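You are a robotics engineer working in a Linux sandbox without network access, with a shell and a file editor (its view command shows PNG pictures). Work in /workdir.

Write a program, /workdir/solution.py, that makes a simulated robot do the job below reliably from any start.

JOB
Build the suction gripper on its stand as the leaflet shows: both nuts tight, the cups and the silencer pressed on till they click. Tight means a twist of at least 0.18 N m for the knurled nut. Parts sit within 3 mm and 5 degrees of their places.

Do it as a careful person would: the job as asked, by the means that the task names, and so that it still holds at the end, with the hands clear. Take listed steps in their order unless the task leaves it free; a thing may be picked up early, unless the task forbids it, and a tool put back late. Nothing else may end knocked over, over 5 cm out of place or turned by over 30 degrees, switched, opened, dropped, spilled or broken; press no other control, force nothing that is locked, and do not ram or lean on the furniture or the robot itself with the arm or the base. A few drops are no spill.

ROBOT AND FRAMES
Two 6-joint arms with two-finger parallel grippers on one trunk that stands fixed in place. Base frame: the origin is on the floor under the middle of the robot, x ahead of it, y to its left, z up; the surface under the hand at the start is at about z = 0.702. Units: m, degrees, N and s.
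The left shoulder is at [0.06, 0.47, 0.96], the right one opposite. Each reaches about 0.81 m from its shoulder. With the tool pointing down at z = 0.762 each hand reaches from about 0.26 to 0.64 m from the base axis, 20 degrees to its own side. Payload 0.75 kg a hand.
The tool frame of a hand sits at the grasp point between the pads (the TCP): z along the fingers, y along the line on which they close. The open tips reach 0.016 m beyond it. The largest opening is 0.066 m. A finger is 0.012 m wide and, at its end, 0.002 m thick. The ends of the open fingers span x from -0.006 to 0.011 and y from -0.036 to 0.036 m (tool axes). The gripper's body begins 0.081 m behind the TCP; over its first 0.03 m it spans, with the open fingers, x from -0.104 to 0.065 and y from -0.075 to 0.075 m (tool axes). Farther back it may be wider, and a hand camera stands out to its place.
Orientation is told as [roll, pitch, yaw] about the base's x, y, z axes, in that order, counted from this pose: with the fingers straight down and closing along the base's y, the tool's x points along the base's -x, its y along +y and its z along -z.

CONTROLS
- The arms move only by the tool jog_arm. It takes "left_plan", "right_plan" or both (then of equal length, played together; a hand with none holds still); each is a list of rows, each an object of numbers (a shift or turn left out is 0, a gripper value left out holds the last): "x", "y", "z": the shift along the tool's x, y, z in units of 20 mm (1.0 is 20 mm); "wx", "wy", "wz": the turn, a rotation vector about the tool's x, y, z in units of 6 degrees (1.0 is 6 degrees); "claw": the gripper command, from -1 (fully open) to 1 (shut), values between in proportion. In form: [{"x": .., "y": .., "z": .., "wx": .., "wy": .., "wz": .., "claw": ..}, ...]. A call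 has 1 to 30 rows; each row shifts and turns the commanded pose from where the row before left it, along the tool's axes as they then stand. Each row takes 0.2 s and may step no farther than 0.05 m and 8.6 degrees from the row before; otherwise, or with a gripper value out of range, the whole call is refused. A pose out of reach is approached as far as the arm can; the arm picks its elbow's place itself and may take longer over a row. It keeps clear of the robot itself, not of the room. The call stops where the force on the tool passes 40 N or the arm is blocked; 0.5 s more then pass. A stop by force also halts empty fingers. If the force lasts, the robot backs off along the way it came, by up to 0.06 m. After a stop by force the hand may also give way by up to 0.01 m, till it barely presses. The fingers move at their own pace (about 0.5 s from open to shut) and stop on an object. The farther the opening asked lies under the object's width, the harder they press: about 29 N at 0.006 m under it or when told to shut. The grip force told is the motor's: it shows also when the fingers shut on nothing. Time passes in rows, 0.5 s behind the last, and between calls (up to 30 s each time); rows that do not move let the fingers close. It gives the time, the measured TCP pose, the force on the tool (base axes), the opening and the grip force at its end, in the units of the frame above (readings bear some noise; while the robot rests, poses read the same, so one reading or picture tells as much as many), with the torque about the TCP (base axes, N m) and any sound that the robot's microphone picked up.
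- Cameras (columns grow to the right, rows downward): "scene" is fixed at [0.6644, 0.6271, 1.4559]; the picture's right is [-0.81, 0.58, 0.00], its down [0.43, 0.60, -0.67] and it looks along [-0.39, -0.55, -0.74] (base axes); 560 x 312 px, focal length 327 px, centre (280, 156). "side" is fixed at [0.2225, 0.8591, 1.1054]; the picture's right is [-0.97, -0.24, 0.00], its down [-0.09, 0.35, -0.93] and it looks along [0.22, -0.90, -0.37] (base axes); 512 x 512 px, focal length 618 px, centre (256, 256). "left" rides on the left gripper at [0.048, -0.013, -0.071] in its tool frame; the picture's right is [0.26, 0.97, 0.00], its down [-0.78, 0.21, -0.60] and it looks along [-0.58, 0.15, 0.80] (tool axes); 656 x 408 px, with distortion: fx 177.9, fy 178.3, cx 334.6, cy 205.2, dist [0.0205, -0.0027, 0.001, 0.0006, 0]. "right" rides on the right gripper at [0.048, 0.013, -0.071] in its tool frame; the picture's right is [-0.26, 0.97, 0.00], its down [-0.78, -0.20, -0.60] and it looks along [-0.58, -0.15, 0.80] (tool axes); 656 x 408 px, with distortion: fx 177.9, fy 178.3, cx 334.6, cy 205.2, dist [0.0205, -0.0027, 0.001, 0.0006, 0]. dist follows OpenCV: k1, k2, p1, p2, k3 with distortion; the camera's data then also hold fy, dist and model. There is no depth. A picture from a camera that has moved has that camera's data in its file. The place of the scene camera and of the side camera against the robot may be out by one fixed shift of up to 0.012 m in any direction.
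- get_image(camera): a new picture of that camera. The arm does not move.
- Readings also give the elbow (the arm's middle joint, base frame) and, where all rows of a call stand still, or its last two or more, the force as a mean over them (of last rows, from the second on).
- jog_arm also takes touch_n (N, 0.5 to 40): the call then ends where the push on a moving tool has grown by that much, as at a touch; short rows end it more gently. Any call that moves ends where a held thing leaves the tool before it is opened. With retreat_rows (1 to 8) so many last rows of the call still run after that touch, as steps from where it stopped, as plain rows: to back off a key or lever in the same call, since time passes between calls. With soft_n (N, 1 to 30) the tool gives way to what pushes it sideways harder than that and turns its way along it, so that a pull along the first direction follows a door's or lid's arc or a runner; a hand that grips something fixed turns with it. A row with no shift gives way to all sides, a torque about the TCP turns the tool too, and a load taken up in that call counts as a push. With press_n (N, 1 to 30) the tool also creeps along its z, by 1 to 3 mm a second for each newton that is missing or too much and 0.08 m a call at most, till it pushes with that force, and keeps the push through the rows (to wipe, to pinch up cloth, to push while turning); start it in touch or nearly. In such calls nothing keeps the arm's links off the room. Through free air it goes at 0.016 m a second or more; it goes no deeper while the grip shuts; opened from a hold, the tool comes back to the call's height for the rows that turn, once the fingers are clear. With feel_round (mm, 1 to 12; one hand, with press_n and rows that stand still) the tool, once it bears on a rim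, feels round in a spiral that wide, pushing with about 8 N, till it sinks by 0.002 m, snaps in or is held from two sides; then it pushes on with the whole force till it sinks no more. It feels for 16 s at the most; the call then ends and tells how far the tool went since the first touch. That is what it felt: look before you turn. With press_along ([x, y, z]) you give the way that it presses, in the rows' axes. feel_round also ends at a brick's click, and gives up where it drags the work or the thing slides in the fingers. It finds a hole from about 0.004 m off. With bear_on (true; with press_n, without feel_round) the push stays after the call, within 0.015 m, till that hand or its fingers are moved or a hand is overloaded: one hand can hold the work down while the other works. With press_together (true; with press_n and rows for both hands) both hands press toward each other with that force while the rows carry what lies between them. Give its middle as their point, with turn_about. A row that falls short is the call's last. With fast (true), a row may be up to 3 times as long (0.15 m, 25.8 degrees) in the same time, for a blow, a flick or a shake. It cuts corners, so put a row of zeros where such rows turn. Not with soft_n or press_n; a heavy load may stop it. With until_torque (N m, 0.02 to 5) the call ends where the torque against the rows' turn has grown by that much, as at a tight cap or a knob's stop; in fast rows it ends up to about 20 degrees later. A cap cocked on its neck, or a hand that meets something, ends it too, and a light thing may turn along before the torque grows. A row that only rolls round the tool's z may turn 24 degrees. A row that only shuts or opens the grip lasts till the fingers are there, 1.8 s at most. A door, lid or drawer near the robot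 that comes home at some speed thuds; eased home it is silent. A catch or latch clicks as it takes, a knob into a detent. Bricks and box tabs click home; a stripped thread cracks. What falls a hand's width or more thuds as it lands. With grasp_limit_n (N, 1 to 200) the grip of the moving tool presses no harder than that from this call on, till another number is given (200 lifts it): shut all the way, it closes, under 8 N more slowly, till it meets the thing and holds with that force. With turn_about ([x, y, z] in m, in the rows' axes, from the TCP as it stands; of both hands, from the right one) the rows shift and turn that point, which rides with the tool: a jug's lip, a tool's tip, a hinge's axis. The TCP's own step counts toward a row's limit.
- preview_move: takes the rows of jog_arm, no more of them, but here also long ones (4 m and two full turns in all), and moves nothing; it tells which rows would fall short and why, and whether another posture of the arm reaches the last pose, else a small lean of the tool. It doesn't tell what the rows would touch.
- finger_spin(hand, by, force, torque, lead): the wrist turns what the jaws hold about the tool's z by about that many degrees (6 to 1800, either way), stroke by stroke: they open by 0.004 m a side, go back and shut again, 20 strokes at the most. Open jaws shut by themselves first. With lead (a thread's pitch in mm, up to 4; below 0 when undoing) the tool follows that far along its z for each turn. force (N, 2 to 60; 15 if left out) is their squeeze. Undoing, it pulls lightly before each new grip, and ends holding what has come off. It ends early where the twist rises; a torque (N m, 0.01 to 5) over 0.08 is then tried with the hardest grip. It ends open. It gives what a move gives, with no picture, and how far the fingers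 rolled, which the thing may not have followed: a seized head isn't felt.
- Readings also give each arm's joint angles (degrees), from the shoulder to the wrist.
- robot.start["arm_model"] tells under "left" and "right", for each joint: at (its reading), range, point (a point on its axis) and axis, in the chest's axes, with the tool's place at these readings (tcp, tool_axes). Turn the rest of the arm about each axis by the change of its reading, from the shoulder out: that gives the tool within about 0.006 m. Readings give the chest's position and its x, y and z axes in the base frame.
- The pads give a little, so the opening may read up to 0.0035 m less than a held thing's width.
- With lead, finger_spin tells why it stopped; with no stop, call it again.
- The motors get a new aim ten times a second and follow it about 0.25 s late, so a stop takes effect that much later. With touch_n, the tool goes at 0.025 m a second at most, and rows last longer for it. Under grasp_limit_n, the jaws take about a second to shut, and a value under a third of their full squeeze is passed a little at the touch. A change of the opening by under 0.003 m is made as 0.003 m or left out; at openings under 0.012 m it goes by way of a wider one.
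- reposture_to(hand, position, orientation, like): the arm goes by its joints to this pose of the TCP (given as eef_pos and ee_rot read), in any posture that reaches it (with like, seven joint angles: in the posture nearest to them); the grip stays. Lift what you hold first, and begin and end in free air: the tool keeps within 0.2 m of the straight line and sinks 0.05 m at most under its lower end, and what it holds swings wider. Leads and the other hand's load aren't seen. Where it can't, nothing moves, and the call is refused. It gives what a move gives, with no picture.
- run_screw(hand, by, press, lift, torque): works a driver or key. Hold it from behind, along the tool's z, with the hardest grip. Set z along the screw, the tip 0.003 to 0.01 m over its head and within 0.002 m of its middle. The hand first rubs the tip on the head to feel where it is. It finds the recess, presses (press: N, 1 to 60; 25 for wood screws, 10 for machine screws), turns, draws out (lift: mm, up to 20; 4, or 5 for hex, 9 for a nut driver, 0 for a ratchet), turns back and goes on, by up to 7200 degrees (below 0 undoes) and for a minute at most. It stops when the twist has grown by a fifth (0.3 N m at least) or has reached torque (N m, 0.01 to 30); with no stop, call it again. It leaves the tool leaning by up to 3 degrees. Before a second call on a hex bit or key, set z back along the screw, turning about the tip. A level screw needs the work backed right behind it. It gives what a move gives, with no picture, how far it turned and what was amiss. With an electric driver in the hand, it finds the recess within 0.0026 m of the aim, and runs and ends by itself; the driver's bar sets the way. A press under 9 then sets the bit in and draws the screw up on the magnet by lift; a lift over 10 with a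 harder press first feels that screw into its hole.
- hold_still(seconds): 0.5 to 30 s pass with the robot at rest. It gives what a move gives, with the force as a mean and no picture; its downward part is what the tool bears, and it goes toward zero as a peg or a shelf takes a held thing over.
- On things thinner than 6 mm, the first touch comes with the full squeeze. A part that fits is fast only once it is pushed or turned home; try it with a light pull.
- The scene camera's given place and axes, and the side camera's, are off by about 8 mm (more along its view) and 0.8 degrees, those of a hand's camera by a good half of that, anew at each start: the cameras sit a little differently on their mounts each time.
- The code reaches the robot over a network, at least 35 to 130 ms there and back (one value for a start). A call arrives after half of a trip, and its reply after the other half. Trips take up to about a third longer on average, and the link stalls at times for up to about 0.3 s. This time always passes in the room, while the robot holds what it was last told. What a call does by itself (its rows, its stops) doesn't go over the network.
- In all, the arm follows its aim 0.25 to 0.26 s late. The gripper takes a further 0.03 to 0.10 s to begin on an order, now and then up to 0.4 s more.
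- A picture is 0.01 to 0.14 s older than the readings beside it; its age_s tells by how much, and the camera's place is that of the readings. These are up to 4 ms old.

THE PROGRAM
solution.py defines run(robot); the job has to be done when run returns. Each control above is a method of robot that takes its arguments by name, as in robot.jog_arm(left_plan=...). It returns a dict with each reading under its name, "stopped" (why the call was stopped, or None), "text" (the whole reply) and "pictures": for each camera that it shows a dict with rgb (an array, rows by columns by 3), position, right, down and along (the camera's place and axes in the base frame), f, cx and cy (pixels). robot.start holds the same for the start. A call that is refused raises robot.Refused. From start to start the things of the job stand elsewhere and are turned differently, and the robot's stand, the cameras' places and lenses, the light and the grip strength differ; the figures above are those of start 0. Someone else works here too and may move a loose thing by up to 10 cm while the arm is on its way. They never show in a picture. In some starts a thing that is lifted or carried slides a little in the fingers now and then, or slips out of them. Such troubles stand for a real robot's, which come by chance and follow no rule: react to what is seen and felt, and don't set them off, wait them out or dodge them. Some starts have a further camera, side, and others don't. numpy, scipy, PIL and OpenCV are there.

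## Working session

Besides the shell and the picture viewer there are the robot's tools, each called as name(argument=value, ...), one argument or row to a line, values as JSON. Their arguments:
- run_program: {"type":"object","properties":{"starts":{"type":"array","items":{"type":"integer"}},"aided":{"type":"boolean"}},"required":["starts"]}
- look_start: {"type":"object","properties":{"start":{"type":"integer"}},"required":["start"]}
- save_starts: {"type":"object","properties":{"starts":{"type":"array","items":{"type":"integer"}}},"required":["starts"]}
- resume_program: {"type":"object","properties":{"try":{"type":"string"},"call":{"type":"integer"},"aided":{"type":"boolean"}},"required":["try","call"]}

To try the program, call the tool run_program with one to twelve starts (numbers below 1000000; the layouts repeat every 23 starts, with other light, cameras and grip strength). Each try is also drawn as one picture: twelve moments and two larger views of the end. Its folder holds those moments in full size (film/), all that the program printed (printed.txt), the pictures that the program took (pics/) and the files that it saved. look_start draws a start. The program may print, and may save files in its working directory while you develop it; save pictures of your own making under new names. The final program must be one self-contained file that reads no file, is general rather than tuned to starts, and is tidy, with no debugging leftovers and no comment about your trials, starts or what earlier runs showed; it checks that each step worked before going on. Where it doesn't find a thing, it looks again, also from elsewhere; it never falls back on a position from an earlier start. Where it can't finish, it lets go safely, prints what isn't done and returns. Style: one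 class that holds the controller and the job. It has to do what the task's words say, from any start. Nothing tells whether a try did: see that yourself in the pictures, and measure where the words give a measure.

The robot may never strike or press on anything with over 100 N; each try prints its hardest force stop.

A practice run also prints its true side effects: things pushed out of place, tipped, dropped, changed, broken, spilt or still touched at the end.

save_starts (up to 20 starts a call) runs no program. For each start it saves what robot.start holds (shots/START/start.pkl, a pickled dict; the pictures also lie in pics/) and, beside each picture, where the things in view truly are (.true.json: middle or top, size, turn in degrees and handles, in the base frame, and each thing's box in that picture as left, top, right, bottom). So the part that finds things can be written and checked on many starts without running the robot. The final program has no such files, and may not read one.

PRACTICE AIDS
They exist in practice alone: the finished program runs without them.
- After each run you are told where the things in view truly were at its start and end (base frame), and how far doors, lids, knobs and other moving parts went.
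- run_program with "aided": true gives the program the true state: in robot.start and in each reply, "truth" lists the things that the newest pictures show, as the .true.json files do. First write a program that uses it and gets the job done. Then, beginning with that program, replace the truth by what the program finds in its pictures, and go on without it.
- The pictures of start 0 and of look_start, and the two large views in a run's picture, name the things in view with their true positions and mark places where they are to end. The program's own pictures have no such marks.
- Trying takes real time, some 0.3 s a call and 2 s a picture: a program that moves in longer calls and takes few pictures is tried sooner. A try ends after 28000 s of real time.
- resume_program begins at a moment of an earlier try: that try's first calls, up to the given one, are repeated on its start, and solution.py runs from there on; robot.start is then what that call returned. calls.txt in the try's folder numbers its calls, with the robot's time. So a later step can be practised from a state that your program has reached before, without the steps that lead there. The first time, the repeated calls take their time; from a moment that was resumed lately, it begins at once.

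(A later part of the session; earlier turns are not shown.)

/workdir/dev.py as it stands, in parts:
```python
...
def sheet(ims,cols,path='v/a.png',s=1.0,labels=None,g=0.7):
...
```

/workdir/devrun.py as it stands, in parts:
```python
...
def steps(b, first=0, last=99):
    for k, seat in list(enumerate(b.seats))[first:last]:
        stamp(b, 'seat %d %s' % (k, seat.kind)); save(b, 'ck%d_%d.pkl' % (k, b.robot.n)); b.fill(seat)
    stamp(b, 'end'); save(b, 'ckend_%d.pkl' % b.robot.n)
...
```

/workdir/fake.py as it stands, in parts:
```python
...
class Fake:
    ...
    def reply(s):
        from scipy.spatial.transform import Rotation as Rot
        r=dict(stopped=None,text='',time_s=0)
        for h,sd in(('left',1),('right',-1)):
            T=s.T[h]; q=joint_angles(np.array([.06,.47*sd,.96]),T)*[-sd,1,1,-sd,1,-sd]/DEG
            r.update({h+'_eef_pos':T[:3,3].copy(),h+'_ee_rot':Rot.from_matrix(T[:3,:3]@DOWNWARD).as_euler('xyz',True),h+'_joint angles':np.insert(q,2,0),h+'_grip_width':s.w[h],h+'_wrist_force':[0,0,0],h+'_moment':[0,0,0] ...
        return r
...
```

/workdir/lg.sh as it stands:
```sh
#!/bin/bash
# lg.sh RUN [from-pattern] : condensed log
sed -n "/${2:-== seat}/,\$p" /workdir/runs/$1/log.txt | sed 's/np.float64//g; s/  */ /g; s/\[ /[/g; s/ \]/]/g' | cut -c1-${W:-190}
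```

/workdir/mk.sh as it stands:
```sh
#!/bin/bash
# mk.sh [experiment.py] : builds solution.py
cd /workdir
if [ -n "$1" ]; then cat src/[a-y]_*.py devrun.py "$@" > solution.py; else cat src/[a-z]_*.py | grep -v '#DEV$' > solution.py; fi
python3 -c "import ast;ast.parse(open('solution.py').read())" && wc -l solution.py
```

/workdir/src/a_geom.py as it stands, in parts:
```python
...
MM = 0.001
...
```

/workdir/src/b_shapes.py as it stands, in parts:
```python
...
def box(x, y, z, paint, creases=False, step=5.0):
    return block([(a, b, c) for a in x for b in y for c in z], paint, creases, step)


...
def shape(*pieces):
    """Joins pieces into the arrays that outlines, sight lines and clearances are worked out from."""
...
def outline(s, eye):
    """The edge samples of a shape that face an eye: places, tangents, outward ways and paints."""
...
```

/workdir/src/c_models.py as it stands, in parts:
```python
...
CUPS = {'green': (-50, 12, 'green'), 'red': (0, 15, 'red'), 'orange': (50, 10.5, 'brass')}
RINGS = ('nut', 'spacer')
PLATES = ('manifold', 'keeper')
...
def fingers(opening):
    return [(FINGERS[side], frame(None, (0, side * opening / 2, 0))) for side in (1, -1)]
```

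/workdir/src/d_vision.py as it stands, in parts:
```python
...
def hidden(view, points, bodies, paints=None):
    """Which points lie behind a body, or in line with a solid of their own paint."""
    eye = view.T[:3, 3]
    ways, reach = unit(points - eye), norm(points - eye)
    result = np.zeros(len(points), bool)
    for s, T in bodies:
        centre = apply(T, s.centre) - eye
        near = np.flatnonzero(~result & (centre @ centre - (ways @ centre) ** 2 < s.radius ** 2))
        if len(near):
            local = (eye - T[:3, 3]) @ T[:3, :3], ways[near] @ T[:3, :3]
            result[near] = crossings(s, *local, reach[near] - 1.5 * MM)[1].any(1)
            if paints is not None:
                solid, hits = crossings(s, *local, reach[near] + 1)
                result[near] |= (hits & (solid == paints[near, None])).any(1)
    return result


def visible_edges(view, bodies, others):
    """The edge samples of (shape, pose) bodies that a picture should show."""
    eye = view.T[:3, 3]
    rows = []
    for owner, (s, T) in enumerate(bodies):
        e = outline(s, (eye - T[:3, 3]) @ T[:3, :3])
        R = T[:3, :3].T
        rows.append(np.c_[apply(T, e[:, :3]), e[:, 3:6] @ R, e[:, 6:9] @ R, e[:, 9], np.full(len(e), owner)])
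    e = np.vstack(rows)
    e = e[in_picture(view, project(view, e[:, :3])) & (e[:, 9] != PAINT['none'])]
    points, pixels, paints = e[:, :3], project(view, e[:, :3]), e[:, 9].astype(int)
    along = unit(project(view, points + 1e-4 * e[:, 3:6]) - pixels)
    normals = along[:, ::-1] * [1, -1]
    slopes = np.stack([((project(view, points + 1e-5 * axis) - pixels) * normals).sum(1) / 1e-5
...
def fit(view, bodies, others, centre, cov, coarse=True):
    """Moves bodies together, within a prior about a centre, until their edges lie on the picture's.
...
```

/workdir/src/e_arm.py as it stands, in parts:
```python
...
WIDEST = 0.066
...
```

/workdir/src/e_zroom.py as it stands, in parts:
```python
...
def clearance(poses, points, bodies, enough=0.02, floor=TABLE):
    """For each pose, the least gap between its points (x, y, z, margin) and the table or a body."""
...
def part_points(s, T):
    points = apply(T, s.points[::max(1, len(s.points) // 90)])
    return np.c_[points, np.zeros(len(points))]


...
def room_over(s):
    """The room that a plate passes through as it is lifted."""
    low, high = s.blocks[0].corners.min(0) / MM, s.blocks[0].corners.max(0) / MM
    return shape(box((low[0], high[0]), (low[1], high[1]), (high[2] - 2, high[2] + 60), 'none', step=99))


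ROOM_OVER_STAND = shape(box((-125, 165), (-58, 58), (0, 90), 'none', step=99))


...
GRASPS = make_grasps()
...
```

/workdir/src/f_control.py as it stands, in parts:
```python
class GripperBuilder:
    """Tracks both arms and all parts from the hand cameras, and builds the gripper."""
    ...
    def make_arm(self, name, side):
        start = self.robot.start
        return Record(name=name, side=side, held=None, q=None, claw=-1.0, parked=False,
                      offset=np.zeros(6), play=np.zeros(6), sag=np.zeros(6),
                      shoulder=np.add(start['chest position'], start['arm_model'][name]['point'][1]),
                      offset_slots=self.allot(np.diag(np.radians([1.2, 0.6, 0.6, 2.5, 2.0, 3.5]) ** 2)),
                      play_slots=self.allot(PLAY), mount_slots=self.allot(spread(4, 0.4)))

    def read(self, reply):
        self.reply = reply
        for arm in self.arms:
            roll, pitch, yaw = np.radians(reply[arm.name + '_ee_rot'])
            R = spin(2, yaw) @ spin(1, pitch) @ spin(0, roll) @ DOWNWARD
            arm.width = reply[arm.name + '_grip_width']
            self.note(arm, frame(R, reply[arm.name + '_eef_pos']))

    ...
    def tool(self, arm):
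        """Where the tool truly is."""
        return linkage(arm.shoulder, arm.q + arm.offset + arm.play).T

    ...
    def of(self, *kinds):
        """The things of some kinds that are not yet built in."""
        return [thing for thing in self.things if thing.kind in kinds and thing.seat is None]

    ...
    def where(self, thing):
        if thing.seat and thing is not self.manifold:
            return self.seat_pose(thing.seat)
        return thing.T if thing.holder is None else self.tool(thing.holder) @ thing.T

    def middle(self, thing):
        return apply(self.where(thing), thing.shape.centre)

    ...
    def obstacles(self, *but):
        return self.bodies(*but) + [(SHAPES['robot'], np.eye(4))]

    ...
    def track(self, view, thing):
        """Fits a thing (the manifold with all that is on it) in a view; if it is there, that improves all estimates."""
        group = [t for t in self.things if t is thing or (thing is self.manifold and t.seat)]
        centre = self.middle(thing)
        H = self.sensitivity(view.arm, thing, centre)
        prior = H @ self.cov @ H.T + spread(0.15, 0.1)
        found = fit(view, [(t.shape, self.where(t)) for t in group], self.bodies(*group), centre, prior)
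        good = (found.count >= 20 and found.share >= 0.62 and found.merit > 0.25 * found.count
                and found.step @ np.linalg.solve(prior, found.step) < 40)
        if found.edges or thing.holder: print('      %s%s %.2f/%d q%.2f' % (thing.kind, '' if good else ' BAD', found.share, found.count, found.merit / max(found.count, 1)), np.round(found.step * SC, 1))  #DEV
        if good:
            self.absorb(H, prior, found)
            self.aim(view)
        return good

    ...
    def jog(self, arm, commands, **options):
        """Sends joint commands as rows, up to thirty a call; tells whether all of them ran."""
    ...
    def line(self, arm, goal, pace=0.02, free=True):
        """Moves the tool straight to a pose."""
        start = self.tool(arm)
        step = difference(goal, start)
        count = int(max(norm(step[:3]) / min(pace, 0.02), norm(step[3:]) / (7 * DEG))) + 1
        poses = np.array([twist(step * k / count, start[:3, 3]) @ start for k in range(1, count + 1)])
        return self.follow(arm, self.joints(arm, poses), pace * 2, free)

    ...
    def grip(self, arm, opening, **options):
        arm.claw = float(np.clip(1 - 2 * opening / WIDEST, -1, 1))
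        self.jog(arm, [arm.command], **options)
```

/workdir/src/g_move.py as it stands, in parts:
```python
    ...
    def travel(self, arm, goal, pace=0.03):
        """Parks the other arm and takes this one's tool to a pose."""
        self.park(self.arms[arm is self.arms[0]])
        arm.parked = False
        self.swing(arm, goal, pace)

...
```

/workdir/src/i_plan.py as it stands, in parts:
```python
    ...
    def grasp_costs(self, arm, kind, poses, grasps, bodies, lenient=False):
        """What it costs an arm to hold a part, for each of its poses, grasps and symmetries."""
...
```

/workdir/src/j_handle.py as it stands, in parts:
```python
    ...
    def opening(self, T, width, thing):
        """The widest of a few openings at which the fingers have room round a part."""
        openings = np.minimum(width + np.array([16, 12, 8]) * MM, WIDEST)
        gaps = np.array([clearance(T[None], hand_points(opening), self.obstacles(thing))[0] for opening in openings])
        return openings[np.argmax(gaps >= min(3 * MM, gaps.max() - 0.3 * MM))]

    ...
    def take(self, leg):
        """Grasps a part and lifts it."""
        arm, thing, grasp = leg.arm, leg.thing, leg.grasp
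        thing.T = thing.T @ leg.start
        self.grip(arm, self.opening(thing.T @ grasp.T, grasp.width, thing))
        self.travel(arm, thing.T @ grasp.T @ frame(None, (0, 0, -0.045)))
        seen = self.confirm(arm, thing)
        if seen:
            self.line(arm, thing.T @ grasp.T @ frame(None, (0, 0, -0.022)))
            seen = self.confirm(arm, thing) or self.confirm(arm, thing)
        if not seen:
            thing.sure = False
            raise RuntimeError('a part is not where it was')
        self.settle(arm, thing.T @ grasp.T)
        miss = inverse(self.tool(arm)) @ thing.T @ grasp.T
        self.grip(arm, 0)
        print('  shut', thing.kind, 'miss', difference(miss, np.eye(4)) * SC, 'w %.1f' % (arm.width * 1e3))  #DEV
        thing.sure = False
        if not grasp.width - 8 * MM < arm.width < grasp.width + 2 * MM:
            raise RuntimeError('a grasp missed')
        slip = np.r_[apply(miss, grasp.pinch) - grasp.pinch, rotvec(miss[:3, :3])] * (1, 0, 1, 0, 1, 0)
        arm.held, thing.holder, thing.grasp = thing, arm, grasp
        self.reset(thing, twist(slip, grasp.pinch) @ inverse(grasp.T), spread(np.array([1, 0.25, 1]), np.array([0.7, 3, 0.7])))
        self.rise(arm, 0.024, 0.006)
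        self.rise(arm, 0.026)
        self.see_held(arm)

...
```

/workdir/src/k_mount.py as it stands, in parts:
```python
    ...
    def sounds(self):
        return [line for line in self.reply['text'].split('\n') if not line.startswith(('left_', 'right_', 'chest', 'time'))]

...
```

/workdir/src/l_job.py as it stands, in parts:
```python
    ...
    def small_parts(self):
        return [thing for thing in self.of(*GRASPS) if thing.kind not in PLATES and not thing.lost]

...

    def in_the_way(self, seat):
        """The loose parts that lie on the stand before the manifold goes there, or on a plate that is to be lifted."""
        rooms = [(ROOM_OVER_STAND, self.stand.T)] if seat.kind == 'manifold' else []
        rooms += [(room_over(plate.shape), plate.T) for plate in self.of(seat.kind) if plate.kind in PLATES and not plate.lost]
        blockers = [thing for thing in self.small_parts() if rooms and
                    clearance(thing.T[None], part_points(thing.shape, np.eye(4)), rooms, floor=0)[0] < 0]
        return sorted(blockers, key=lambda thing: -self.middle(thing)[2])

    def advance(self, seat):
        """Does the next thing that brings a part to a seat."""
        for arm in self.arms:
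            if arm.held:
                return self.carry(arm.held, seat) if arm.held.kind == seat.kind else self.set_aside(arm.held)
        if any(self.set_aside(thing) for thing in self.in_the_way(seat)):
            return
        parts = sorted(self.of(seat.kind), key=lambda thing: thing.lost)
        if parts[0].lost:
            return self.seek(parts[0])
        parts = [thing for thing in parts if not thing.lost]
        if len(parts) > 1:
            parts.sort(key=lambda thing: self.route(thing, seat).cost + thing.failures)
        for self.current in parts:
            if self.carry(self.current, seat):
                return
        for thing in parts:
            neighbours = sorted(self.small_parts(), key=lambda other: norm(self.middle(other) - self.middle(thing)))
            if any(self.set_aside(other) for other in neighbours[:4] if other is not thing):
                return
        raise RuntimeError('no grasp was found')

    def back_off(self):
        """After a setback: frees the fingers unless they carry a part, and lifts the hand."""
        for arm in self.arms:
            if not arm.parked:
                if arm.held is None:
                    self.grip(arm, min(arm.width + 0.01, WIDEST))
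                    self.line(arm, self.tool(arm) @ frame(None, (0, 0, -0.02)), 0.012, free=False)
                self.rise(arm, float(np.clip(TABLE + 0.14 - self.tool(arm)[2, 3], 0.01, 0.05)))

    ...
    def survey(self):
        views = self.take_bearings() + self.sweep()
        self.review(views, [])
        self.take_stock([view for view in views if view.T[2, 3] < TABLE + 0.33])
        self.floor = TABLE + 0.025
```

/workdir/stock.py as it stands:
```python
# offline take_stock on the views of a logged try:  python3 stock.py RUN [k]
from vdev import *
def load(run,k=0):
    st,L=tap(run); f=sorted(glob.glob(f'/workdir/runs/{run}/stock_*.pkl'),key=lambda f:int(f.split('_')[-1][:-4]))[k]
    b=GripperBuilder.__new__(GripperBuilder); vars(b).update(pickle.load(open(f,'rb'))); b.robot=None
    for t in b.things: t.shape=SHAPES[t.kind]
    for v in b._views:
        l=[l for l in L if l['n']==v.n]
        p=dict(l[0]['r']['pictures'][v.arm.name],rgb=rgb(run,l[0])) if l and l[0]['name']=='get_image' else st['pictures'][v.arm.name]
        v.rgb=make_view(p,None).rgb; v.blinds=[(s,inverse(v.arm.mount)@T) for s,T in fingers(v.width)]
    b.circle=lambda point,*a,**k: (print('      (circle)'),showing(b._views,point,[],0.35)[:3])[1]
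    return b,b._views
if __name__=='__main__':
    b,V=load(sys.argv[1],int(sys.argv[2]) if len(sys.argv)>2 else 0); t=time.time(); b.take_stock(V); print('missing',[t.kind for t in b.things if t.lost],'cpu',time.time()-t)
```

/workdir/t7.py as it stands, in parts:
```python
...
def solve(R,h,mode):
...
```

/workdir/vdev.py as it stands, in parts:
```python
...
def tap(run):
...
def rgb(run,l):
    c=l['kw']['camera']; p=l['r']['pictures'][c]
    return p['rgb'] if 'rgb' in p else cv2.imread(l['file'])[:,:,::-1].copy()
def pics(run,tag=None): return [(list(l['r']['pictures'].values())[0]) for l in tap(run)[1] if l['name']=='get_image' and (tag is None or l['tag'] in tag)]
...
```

View /workdir/v/a.png

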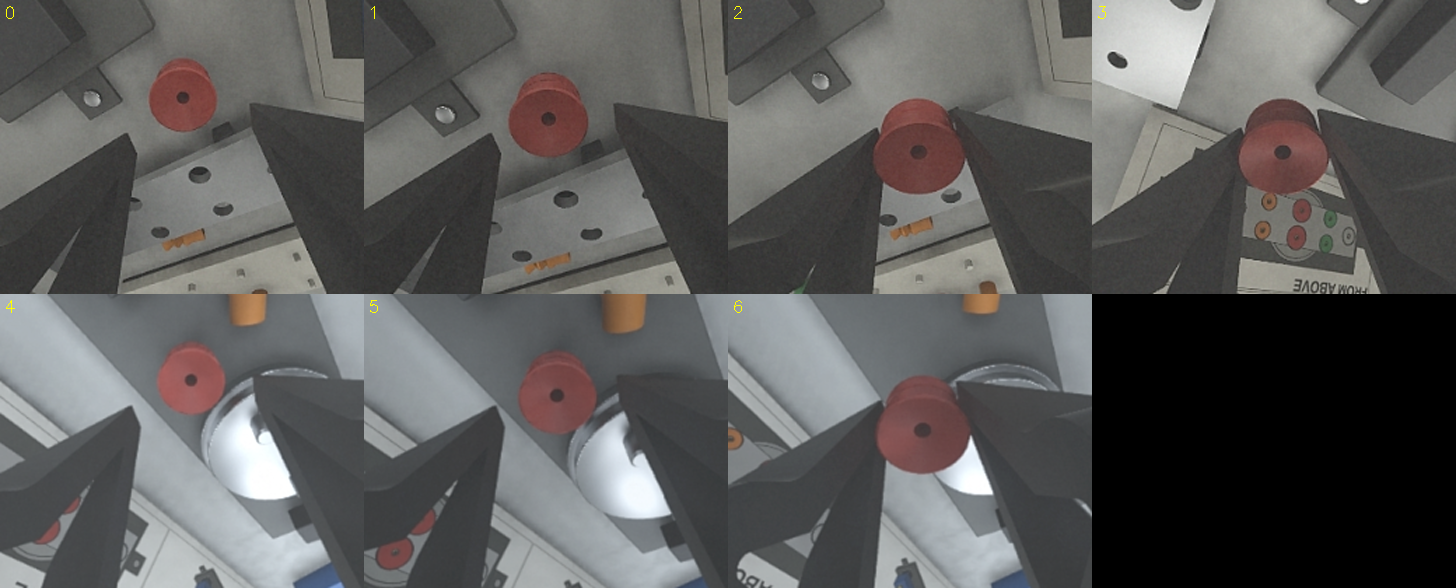

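```bash
cd /workdir; python3 - <<'E'
p='src/j_handle.py'; s=open(p).read()
s=s.replace("""        self.grip(arm, self.opening(thing.T @ grasp.T, grasp.width, thing))
        self.travel(""","""        arm.ajar = self.opening(thing.T @ grasp.T, grasp.width, thing)
        self.grip(arm, arm.ajar)
        self.travel(""")
s=s.replace("""        if not grasp.width - 8 * MM < arm.width < grasp.width + 2 * MM:""","""        if not (0.4 * grasp.width if thing.kind in CUPS else grasp.width - 4.5 * MM) < arm.width < grasp.width + 2 * MM:""")
open(p,'w').write(s)
p='src/f_control.py'; s=open(p).read()
s=s.replace("claw=-1.0, parked=False,","claw=-1.0, ajar=WIDEST, parked=False,")
open(p,'w').write(s)
p='src/l_job.py'; s=open(p).read()
s=s.replace("self.grip(arm, min(arm.width + 0.01, WIDEST))","self.grip(arm, max(arm.width, arm.ajar))")
old=s[s.index("    def in_the_way"):s.index("    def advance")]
new='''    def meets(self, thing, rooms):
        return clearance(thing.T[None], part_points(thing.shape, np.eye(4)), rooms, floor=0)[0] < 0

    def in_the_way(self, seat):
        """The loose parts that lie on a plate that is to be lifted, or that the manifold would hit or shut in."""
        rooms = [(room_over(plate.shape), plate.T) for plate in self.of(seat.kind) if plate.kind in PLATES and not plate.lost]
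        blockers = [thing for thing in self.small_parts() if self.meets(thing, rooms)]
        for thing in self.small_parts() if seat.kind == 'manifold' else ():
            if self.meets(thing, [(ROOM_OVER_STAND, self.stand.T)]):
                stack, grasps = [(STACK, self.stand.T)], [grasp for grasp in GRASPS[thing.kind] if not grasp.endwise]
                costs = [self.grasp_costs(arm, thing.kind, thing.T[None], grasps, self.obstacles(thing) + stack)
                         for arm in self.arms]
                blockers += [thing] * bool(self.meets(thing, stack) or np.min(costs) > 2)
        return sorted(blockers, key=lambda thing: -self.middle(thing)[2])

'''
s=s.replace(old,new)
open(p,'w').write(s)
p='src/e_zroom.py'; s=open(p).read()
s=s.replace("""ROOM_OVER_STAND = shape(box((-125, 165), (-58, 58), (0, 90), 'none', step=99))
""","""ROOM_OVER_STAND = shape(box((-125, 165), (-62, 62), (0, 90), 'none', step=99))
STACK = shape(box((-111, 151), (-34, 34), (25, 110), 'none', step=99), box((5, 35), (-42, 42), (25, 110), 'none', step=99))
""")
open(p,'w').write(s)
p='src/k_mount.py'; s=open(p).read()
s=s.replace("if not line.startswith(('left_', 'right_', 'chest', 'time'))]","if not line.startswith(('left', 'right', 'chest', 'time'))]")
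open(p,'w').write(s)
E
cat > e12.py <<'E'
def experiment(robot):
    b=GripperBuilder(robot); b.survey(); steps(b,0,10)
E
./mk.sh e12.py
```

```text
1704 solution.py
```

run_program(
  starts=[10,14,3],
  aided=true,
)

```text
start 10: the program ran to its end; ended at 313 s after 153 calls; force stops 0; side effects: sg cup2 is still touched; picture: runs/016_start10/film.png
truly, at the start (base frame, m): gripper manifold middle [0.401, 0.123, 0.729], turned 19.0 degrees; keeper plate middle [0.462, -0.333, 0.72], turned -3.0 degrees; suction stem middle [0.327, 0.295, 0.745], turned -86.0 degrees; suction stem middle [0.331, 0.247, 0.745], turned -86.0 degrees; suction stem middle [0.377, 0.299, 0.745], turned -86.0 degrees; suction stem middle [0.381, 0.251, 0.745], turned -86.0 degrees; suction stem middle [0.427, 0.303, 0.745], turned -86.0 degrees; suction stem middle [0.431, 0.255, 0.745], turned -86.0 degrees; spacer middle [0.477, 0.307, 0.733], turned -86.0 degrees; spacer middle [0.48, 0.259, 0.733], turned -86.0 degrees; green suction cup middle [0.252, -0.274, 0.713], turned 163.0 degrees; green suction cup middle [0.304, -0.454, 0.72], turned -180.0 degrees; red suction cup middle [0.469, -0.148, 0.728], turned -92.0 degrees; red suction cup middle [0.268, -0.358, 0.718], turned 33.0 degrees; orange suction cup middle [0.266, -0.189, 0.712], turned 165.0 degrees; orange suction cup middle [0.427, -0.164, 0.722], turned -19.0 degrees
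truly, at the end (base frame, m): gripper manifold middle [0.401, 0.123, 0.729], turned 19.0 degrees; keeper plate middle [0.462, -0.333, 0.72], turned -3.0 degrees; suction stem middle [0.327, 0.295, 0.745], turned -86.0 degrees; suction stem middle [0.331, 0.247, 0.745], turned -86.0 degrees; suction stem middle [0.377, 0.299, 0.745], turned -86.0 degrees; suction stem middle [0.381, 0.251, 0.745], turned -86.0 degrees; suction stem middle [0.427, 0.303, 0.745], turned -86.0 degrees; suction stem middle [0.431, 0.255, 0.745], turned -86.0 degrees; spacer middle [0.477, 0.307, 0.733], turned -86.0 degrees; spacer middle [0.48, 0.259, 0.733], turned -86.0 degrees; green suction cup middle [0.252, -0.274, 0.713], turned 163.0 degrees; green suction cup middle [0.304, -0.454, 0.72], turned -180.0 degrees; red suction cup middle [0.306, -0.122, 0.758], turned 9.0 degrees; red suction cup middle [0.268, -0.358, 0.718], turned 33.0 degrees; orange suction cup middle [0.266, -0.189, 0.712], turned 165.0 degrees; orange suction cup middle [0.427, -0.164, 0.722], turned -19.0 degrees
^^^^^^^^^
  File "solution.py", line 1479, in carry
    self.put_down(leg.arm, leg.goal)
    ~~~~~~~~~~~~~^^^^^^^^^^^^^^^^^^^
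  File "solution.py", line 1456, in put_down
    self.see_held(arm)
    ~~~~~~~~~~~~~^^^^^
  File "solution.py", line 1444, in see_held
    raise RuntimeError('the part in the hand is not seen as it should be')
RuntimeError: the part in the hand is not seen as it should be

calls 153 real 502 cpu 90

start 14: the program ran to its end; ended at 368 s after 170 calls; force stops 0; side effects: sg cup3 is still touched; picture: runs/016_start14/film.png
truly, at the start (base frame, m): gripper manifold middle [0.476, 0.033, 0.729], turned -4.0 degrees; keeper plate middle [0.424, -0.43, 0.72], turned 2.0 degrees; suction stem middle [0.362, 0.18, 0.745], turned -84.0 degrees; suction stem middle [0.368, 0.132, 0.745], turned -84.0 degrees; suction stem middle [0.412, 0.185, 0.745], turned -84.0 degrees; suction stem middle [0.417, 0.137, 0.745], turned -84.0 degrees; suction stem middle [0.462, 0.19, 0.745], turned -84.0 degrees; suction stem middle [0.467, 0.143, 0.745], turned -84.0 degrees; spacer middle [0.512, 0.196, 0.733], turned -84.0 degrees; spacer middle [0.517, 0.148, 0.733], turned -84.0 degrees; green suction cup middle [0.297, -0.321, 0.713], turned 175.0 degrees; green suction cup middle [0.379, -0.347, 0.713], turned 69.0 degrees; red suction cup middle [0.389, -0.281, 0.718], turned 126.0 degrees; red suction cup middle [0.483, -0.256, 0.728], turned 6.0 degrees; orange suction cup middle [0.496, -0.508, 0.728], turned 73.0 degrees; orange suction cup middle [0.506, -0.367, 0.712], turned -72.0 degrees
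truly, at the end (base frame, m): gripper manifold middle [0.476, 0.033, 0.729], turned -4.0 degrees; keeper plate middle [0.424, -0.43, 0.72], turned 2.0 degrees; suction stem middle [0.362, 0.18, 0.745], turned -84.0 degrees; suction stem middle [0.368, 0.132, 0.745], turned -84.0 degrees; suction stem middle [0.412, 0.185, 0.745], turned -84.0 degrees; suction stem middle [0.417, 0.137, 0.745], turned -84.0 degrees; suction stem middle [0.462, 0.19, 0.745], turned -84.0 degrees; suction stem middle [0.467, 0.143, 0.745], turned -84.0 degrees; spacer middle [0.512, 0.196, 0.733], turned -84.0 degrees; spacer middle [0.517, 0.148, 0.733], turned -84.0 degrees; green suction cup middle [0.297, -0.321, 0.713], turned 175.0 degrees; green suction cup middle [0.379, -0.347, 0.713], turned 69.0 degrees; red suction cup middle [0.389, -0.281, 0.718], turned 126.0 degrees; red suction cup middle [0.373, -0.179, 0.759], turned 120.0 degrees; orange suction cup middle [0.496, -0.508, 0.728], turned 73.0 degrees; orange suction cup middle [0.506, -0.367, 0.712], turned -72.0 degrees
^^^^^^^^^
  File "solution.py", line 1479, in carry
    self.put_down(leg.arm, leg.goal)
    ~~~~~~~~~~~~~^^^^^^^^^^^^^^^^^^^
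  File "solution.py", line 1456, in put_down
    self.see_held(arm)
    ~~~~~~~~~~~~~^^^^^
  File "solution.py", line 1444, in see_held
    raise RuntimeError('the part in the hand is not seen as it should be')
RuntimeError: the part in the hand is not seen as it should be

calls 170 real 574 cpu 105

start 3: the program ran to its end; ended at 336 s after 165 calls; force stops 0; side effects: sg cup5 is still touched; picture: runs/016_start3/film.png
truly, at the start (base frame, m): gripper manifold middle [0.456, 0.22, 0.729], turned -4.0 degrees; keeper plate middle [0.489, -0.216, 0.72], turned 2.0 degrees; suction stem middle [0.356, 0.367, 0.745], turned -96.0 degrees; suction stem middle [0.351, 0.319, 0.745], turned -96.0 degrees; suction stem middle [0.406, 0.362, 0.745], turned -96.0 degrees; suction stem middle [0.401, 0.314, 0.745], turned -96.0 degrees; suction stem middle [0.456, 0.357, 0.745], turned -96.0 degrees; suction stem middle [0.451, 0.309, 0.745], turned -96.0 degrees; spacer middle [0.506, 0.351, 0.733], turned -96.0 degrees; spacer middle [0.501, 0.304, 0.733], turned -96.0 degrees; green suction cup middle [0.357, -0.009, 0.713], turned 157.0 degrees; green suction cup middle [0.551, -0.16, 0.718], turned -65.0 degrees; red suction cup middle [0.394, -0.082, 0.718], turned 19.0 degrees; red suction cup middle [0.316, -0.087, 0.718], turned 50.0 degrees; orange suction cup middle [0.441, -0.105, 0.716], turned 170.0 degrees; orange suction cup middle [0.52, -0.059, 0.722], turned 60.0 degrees
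truly, at the end (base frame, m): gripper manifold middle [0.456, 0.22, 0.729], turned -4.0 degrees; keeper plate middle [0.489, -0.216, 0.72], turned 2.0 degrees; suction stem middle [0.356, 0.367, 0.745], turned -96.0 degrees; suction stem middle [0.351, 0.319, 0.745], turned -96.0 degrees; suction stem middle [0.406, 0.362, 0.745], turned -96.0 degrees; suction stem middle [0.401, 0.314, 0.745], turned -96.0 degrees; suction stem middle [0.456, 0.357, 0.745], turned -96.0 degrees; suction stem middle [0.451, 0.309, 0.745], turned -96.0 degrees; spacer middle [0.506, 0.351, 0.733], turned -96.0 degrees; spacer middle [0.501, 0.304, 0.733], turned -96.0 degrees; green suction cup middle [0.357, -0.009, 0.713], turned 157.0 degrees; green suction cup middle [0.551, -0.16, 0.718], turned -65.0 degrees; red suction cup middle [0.394, -0.082, 0.718], turned 19.0 degrees; red suction cup middle [0.316, -0.087, 0.718], turned 50.0 degrees; orange suction cup middle [0.441, -0.105, 0.716], turned 170.0 degrees; orange suction cup middle [0.351, -0.138, 0.753], turned 30.0 degrees
^^^^^^^^^
  File "solution.py", line 1479, in carry
    self.put_down(leg.arm, leg.goal)
    ~~~~~~~~~~~~~^^^^^^^^^^^^^^^^^^^
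  File "solution.py", line 1456, in put_down
    self.see_held(arm)
    ~~~~~~~~~~~~~^^^^^
  File "solution.py", line 1444, in see_held
    raise RuntimeError('the part in the hand is not seen as it should be')
RuntimeError: the part in the hand is not seen as it should be

calls 165 real 544 cpu 92
```

```bash
cd /workdir; ./lg.sh 016_start10 | grep -v '^ \(stand\|keeper\|manifold\) ' | head -24; ./lg.sh 016_start3 | grep -v '^ \(stand\|keeper\|manifold\) ' | head -24; cat > pics.py <<'E'
# pics.py "[('RUN',[calls]),...],crop=(x0,y0,x1,y1),s=,cols=" : sheet of the pictures at or after these calls
from vdev import *
def P(items,crop=(200,60,460,300),s=1.4,cols=4):
    ims=[];lab=[]
    for run,ns in items:
        G=[l for l in tap(run)[1] if l['name']=='get_image']
        for n in ns:
            l=G[n] if n<0 else next(l for l in G if l['n']>=n); ims.append(rgb(run,l)[crop[1]:crop[3],crop[0]:crop[2]]); lab.append(f"{run[-2:]} {l['n']}")
    sheet(ims,cols,s=s,labels=lab,g=.8)
eval('P('+sys.argv[1]+')')
E
python3 pics.py "[('016_start10',[-1]),('016_start14',[-1]),('016_start3',[-1])],crop=(250,110,410,270),s=2.4,cols=3"
```

```text
== seat 0 manifold call 105 t 234 cpu 65
 route red [473.77 -150.03 728.81] 5.2 right beta 0 h 17 (array([310.02, -120. , 702.]), array([0., 0., 1.]))
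 #109 right [475.5 -155.47 782.61]
 red 1.00/61 q0.95 [-0.3 -0.3 -0.1 -2.7 -1.1 -0.]
 #111 right [476.49 -151.07 765.11]
 red 1.00/62 q0.88 [0.1 0.2 0.2 0.6 -0.1 0.]
 shut red miss [0.34 -0.8 -0.01 -0.05 0.32 -0.08] w 18.6
 #116 right [475.45 -153.05 785.92]
 red BAD 0.31/11 q-0.28 [0.5 -0.4 0.9 -0.1 -0.2 0.]
 red BAD 0.60/24 q0.54 [0.1 -2.3 -0. 7.8 11.8 0.5]
 #117 right [475.65 -152.87 786.23]
 red BAD 0.33/14 q-0.16 [1.6 1. -1.8 1.7 6.3 0.2]
 red BAD 0.37/17 q0.01 [1.6 2.4 0.9 -7.6 3.6 -0.5]
 SETBACK the part in the hand is not seen as it should be []
 route red held 4.6 right beta 0 h 17 (array([309.95, -120. , 702.]), array([0., 0., 1.]))
 #120 right [313.92 -118.3 771.01]
 red BAD 0.36/17 q-0.01 [-2.3 1.7 1.1 0.8 -10. -0.5]
 red BAD 0.38/18 q0.10 [-3.1 0.6 1.9 -2.3 -8.4 -0.]
 #121 right [313.62 -118.09 771.12]
 red BAD 0.38/18 q0.06 [-2.5 0.9 0.8 -3. -8.1 -0.1]
 red BAD 0.47/21 q0.33 [-3.3 0.3 4.5 0.4 -13.8 -0.9]
 SETBACK the part in the hand is not seen as it should be []
 route red held 4.6 right beta 0 h 17 (array([309.9, -120. , 702.]), array([0., 0., 1.]))
 #124 right [311.48 -118.73 769.21]
== seat 0 manifold call 115 t 260 cpu 73
 route orange [517.33 -61.09 720.27] 12.7 right endwise (array([359.78, -153.86, 712.5]), array([-0.5 , 0.87, 0.]))
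 #118 right [510.13 -68.5 775.95]
 orange 0.91/105 q0.61 [0.4 0.8 1.7 4.9 7. 3.9]
 #120 right [524.11 -75.18 752.5]
 orange 0.92/88 q0.65 [-0.4 -0.8 1. -2.6 -3.4 -1.1]
 shut orange miss [2.47 -5.3 -1.57 -0.23 -0.19 0.61] w 21.4
 #128 right [506.59 -60.64 775.58]
 orange BAD 0.39/30 q0.13 [-1.7 -1.7 -2.7 0.2 0.5 -0.5]
 orange BAD 0.38/29 q0.11 [-1.2 -0.9 -3.6 1. 1.8 -1.1]
 #129 right [506.2 -59.92 775.99]
 orange BAD 0.38/29 q0.09 [-1.5 -1.7 -3.2 0. -1. 0.3]
 orange BAD 0.40/30 q0.15 [-1.6 -2.1 -2.7 -0.3 -0.6 0.4]
 SETBACK the part in the hand is not seen as it should be []
 route orange held 6.7 right endwise (array([359.97, -153.86, 712.5]), array([-0.5 , 0.87, 0.]))
 #132 right [357.34 -141.61 763.93]
 orange BAD 0.32/24 q0.12 [-3. -1.4 -2.8 -1.9 -1.3 2.8]
 orange BAD 0.34/26 q-0.06 [0.7 -0.8 -8.5 -0.6 -1.9 -0.5]
 #133 right [356.53 -141.99 763.75]
 orange BAD 0.35/26 q0.19 [-0.8 -0.9 -6.4 -0.8 -1.3 0.5]
 orange BAD 0.25/19 q-0.75 [0. -0.4 -8.7 5.4 -3. -2.6]
 SETBACK the part in the hand is not seen as it should be []
 route orange held 6.7 right endwise (array([359.95, -153.86, 712.5]), array([-0.5 , 0.87, 0.]))
 #136 right [356.62 -136.98 760.24]
```

View /workdir/v/a.png

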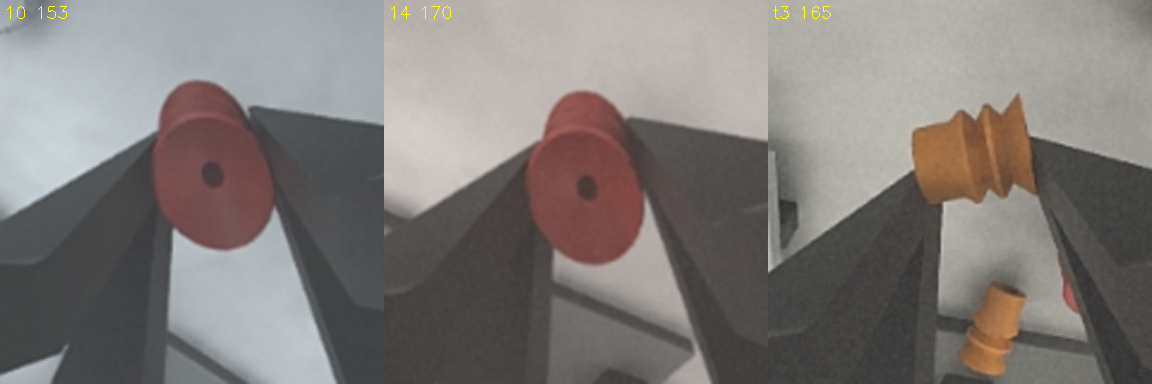

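```bash
cd /workdir; python3 - <<'E'
p='src/d_vision.py'; s=open(p).read()
s=s.replace("""            local = (eye - T[:3, 3]) @ T[:3, :3], ways[near] @ T[:3, :3]
""","""            back = np.linalg.inv(T[:3, :3].T)
            local = (eye - T[:3, 3]) @ back, ways[near] @ back
""")
s=s.replace("e = outline(s, (eye - T[:3, 3]) @ T[:3, :3])","e = outline(s, np.linalg.solve(T[:3, :3], eye - T[:3, 3]))")
open(p,'w').write(s)
p='src/f_control.py'; s=open(p).read()
s=s.replace("""    def middle(self, thing):""","""    def drawn(self, thing):
        \"\"\"A thing's pose, with the squash that a cup gets between the fingers.\"\"\"
        if thing.holder is None or thing.kind not in CUPS:
            return self.where(thing)
        return self.tool(thing.holder) @ np.diag([1, SQUASH, 1, 1]) @ thing.T

    def middle(self, thing):""")
s=s.replace("found = fit(view, [(t.shape, self.where(t)) for t in group]","found = fit(view, [(t.shape, self.drawn(t)) for t in group]")
open(p,'w').write(s)
p='src/c_models.py'; s=open(p).read()
s=s.replace("RINGS = (","CUP_GRIP, SQUASH = 6.0, 0.94\nRINGS = (")
open(p,'w').write(s)
p='src/j_handle.py'; s=open(p).read()
s=s.replace("        self.grip(arm, 0)\n","        self.grip(arm, 0, grasp_limit_n=CUP_GRIP if thing.kind in CUPS else 200)\n        self.jog(arm, [arm.command] * 2)\n")
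s=s.replace("'w %.1f' % (arm.width * 1e3))","'w %.1f' % (arm.width * 1e3), self.reply[arm.name + '_grip_force'])")
open(p,'w').write(s)
E
./mk.sh e12.py
```

```text
1713 solution.py
```

run_program(
  starts=[10,14,3],
  aided=true,
)

```text
start 10: the simulator could not run this start; take another

start 14: the program did not end by itself; ended at 21586 s after 12288 calls; force stops 0; side effects: none; picture: runs/017_start14/film.png
truly, at the start (base frame, m): gripper manifold middle [0.476, 0.033, 0.729], turned -4.0 degrees; keeper plate middle [0.424, -0.43, 0.72], turned 2.0 degrees; suction stem middle [0.362, 0.18, 0.745], turned -84.0 degrees; suction stem middle [0.368, 0.132, 0.745], turned -84.0 degrees; suction stem middle [0.412, 0.185, 0.745], turned -84.0 degrees; suction stem middle [0.417, 0.137, 0.745], turned -84.0 degrees; suction stem middle [0.462, 0.19, 0.745], turned -84.0 degrees; suction stem middle [0.467, 0.143, 0.745], turned -84.0 degrees; spacer middle [0.512, 0.196, 0.733], turned -84.0 degrees; spacer middle [0.517, 0.148, 0.733], turned -84.0 degrees; green suction cup middle [0.297, -0.321, 0.713], turned 175.0 degrees; green suction cup middle [0.379, -0.347, 0.713], turned 69.0 degrees; red suction cup middle [0.389, -0.281, 0.718], turned 126.0 degrees; red suction cup middle [0.483, -0.256, 0.728], turned 6.0 degrees; orange suction cup middle [0.496, -0.508, 0.728], turned 73.0 degrees; orange suction cup middle [0.506, -0.367, 0.712], turned -72.0 degrees
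truly, at the end (base frame, m): gripper manifold middle [0.505, -0.2, 0.759], turned -89.0 degrees; keeper plate middle [0.424, -0.43, 0.72], turned 2.0 degrees; suction stem middle [0.522, -0.179, 0.773], turned -71.0 degrees; suction stem middle [0.522, -0.129, 0.773], turned -80.0 degrees; suction stem middle [0.353, 0.061, 0.71], turned 2.0 degrees; suction stem middle [0.488, -0.13, 0.773], turned -154.0 degrees; suction stem middle [0.462, 0.19, 0.745], turned -84.0 degrees; suction stem middle [0.467, 0.143, 0.745], turned -84.0 degrees; spacer middle [0.512, 0.196, 0.733], turned -84.0 degrees; spacer middle [0.517, 0.148, 0.733], turned -84.0 degrees; green suction cup middle [0.297, -0.321, 0.713], turned 175.0 degrees; green suction cup middle [0.379, -0.347, 0.713], turned 69.0 degrees; red suction cup middle [0.389, -0.281, 0.718], turned 126.0 degrees; red suction cup middle [0.375, -0.175, 0.718], turned 69.0 degrees; orange suction cup middle [0.496, -0.508, 0.728], turned 73.0 degrees; orange suction cup middle [0.506, -0.367, 0.712], turned -72.0 degrees

start 3: the program ran to its end; ended at 862 s after 536 calls; force stops 0; side effects: none; picture: runs/017_start3/film.png
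truly, at the start (base frame, m): gripper manifold middle [0.456, 0.22, 0.729], turned -4.0 degrees; keeper plate middle [0.489, -0.216, 0.72], turned 2.0 degrees; suction stem middle [0.356, 0.367, 0.745], turned -96.0 degrees; suction stem middle [0.351, 0.319, 0.745], turned -96.0 degrees; suction stem middle [0.406, 0.362, 0.745], turned -96.0 degrees; suction stem middle [0.401, 0.314, 0.745], turned -96.0 degrees; suction stem middle [0.456, 0.357, 0.745], turned -96.0 degrees; suction stem middle [0.451, 0.309, 0.745], turned -96.0 degrees; spacer middle [0.506, 0.351, 0.733], turned -96.0 degrees; spacer middle [0.501, 0.304, 0.733], turned -96.0 degrees; green suction cup middle [0.357, -0.009, 0.713], turned 157.0 degrees; green suction cup middle [0.551, -0.16, 0.718], turned -65.0 degrees; red suction cup middle [0.394, -0.082, 0.718], turned 19.0 degrees; red suction cup middle [0.316, -0.087, 0.718], turned 50.0 degrees; orange suction cup middle [0.441, -0.105, 0.716], turned 170.0 degrees; orange suction cup middle [0.52, -0.059, 0.722], turned 60.0 degrees
truly, at the end (base frame, m): gripper manifold middle [0.505, 0.0, 0.759], turned -90.0 degrees; keeper plate middle [0.504, 0.019, 0.772], turned 90.0 degrees; suction stem middle [0.487, -0.03, 0.773], turned 134.0 degrees; suction stem middle [0.521, -0.03, 0.773], turned 135.0 degrees; suction stem middle [0.522, 0.07, 0.773], turned 120.0 degrees; suction stem middle [0.488, 0.07, 0.773], turned 149.0 degrees; suction stem middle [0.521, 0.02, 0.773], turned 135.0 degrees; suction stem middle [0.488, 0.02, 0.773], turned 179.0 degrees; spacer middle [0.504, -0.07, 0.761], turned 107.0 degrees; green suction cup middle [0.357, -0.009, 0.713], turned 157.0 degrees; green suction cup middle [0.551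, -0.16, 0.718], turned -65.0 degrees; red suction cup middle [0.394, -0.082, 0.718], turned 19.0 degrees; red suction cup middle [0.316, -0.087, 0.718], turned 50.0 degrees; orange suction cup middle [0.441, -0.105, 0.716], turned 170.0 degrees; orange suction cup middle [0.355, -0.14, 0.712], turned -138.0 degrees; knurled nut middle [0.312, -0.27, 0.709], turned -58.0 degrees
calls 536 real 1289 cpu 106
```

```bash
cd /workdir; ls runs/017_start10 runs/017_start14 | head -60; wc -l runs/017*/log.txt; ./lg.sh 017_start14 | grep '==\|SETBACK\|seek' | head -50; df -h /workdir | tail -1
```

```text
runs/017_start10:
ck0_105.pkl
ck1_229.pkl
ck2_263.pkl
ck3_291.pkl
log.txt
pics
printed.txt
solution.py
stock_132.pkl
stock_79.pkl
tap.pkl

runs/017_start14:
calls.txt
ck0_117.pkl
ck1_205.pkl
ck2_230.pkl
ck3_258.pkl
ck4_284.pkl
film
film.png
log.txt
pics
printed.txt
solution.py
stock_10016.pkl
stock_10064.pkl
stock_10121.pkl
stock_10177.pkl
stock_10239.pkl
stock_10286.pkl
stock_10350.pkl
stock_10404.pkl
stock_1041.pkl
stock_10441.pkl
stock_10500.pkl
stock_10555.pkl
stock_10623.pkl
stock_10677.pkl
stock_10731.pkl
stock_10791.pkl
stock_10847.pkl
stock_10916.pkl
stock_10976.pkl
stock_11017.pkl
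stock_11060.pkl
stock_11116.pkl
stock_1112.pkl
stock_11166.pkl
stock_11220.pkl
stock_11274.pkl
stock_11338.pkl
stock_11399.pkl
stock_11437.pkl
stock_11487.pkl
stock_1150.pkl
stock_11552.pkl
stock_11589.pkl
stock_11628.pkl
  15862 runs/017_start10/log.txt
  13149 runs/017_start14/log.txt
    729 runs/017_start3/log.txt
  29740 total
== seat 0 manifold call 117 t 248 cpu 93
== seat 1 stem call 205 t 380 cpu 107
== seat 2 stem call 230 t 419 cpu 115
== seat 3 stem call 258 t 453 cpu 118
== seat 4 stem call 284 t 494 cpu 127
 seek stem stage 0 [451.99 17.71 712.25]
 seek stem stage 0 [452.16 18.25 712.33]
 seek stem stage 0 [372.61 39.95 712.17]
 seek stem stage 0 [369.96 39.63 711.4]
 seek stem stage 0 [373.51 38.48 711.83]
 seek stem stage 0 [373.97 38.52 711.78]
 seek stem stage 0 [373.44 38.87 711.59]
 seek stem stage 0 [372.36 -1.98 711.72]
 seek stem stage 0 [373.17 -0.31 710.78]
 seek stem stage 0 [371.14 -0.55 712.09]
 seek stem stage 0 [373.26 -1.83 711.31]
 seek stem stage 0 [371.06 -3.81 712.07]
 seek stem stage 0 [373.46 -1.34 711.57]
 seek stem stage 0 [369.68 -1.1 711.61]
 seek stem stage 0 [371.31 -0.85 711.93]
 seek stem stage 0 [372.67 -0.28 712.03]
 seek stem stage 0 [350.66 57.36 711.86]
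 seek stem stage 0 [350.66 58.91 712.14]
 seek stem stage 0 [354.07 56.46 712.59]
 seek stem stage 0 [351.95 58.28 712.3]
 seek stem stage 0 [351.97 58.28 711.71]
 seek stem stage 0 [352.16 57.12 711.83]
 seek stem stage 0 [353.23 57.69 712.22]
 seek stem stage 0 [352.59 58.78 712.11]
 seek stem stage 0 [351.51 60.17 711.68]
 seek stem stage 0 [354.03 57.93 712.24]
 seek stem stage 0 [352.47 59.34 710.67]
 seek stem stage 0 [351.41 57.75 711.9]
 seek stem stage 0 [351.25 57.58 711.92]
 seek stem stage 0 [353.44 58.23 712.13]
 seek stem stage 0 [353.5 58.22 711.84]
 seek stem stage 0 [350.96 58.73 711.75]
 seek stem stage 0 [351.61 57.7 711.87]
 seek stem stage 0 [352.32 57.7 711.83]
 seek stem stage 0 [352.28 57.37 711.64]
 seek stem stage 0 [353.48 57.67 711.75]
 seek stem stage 0 [352.71 57.85 712.09]
 seek stem stage 0 [352.85 56.87 712.22]
 seek stem stage 0 [352.9 58.81 711.99]
 seek stem stage 0 [352.92 58.64 711.84]
 seek stem stage 0 [353.98 58.47 711.98]
 seek stem stage 0 [351.08 57.55 711.81]
 seek stem stage 0 [351.43 57.54 711.76]
 seek stem stage 0 [352.58 58.92 711.21]
 seek stem stage 0 [351. 57.46 711.57]
/dev/vda        252G  5.5G   76G   7% /
```

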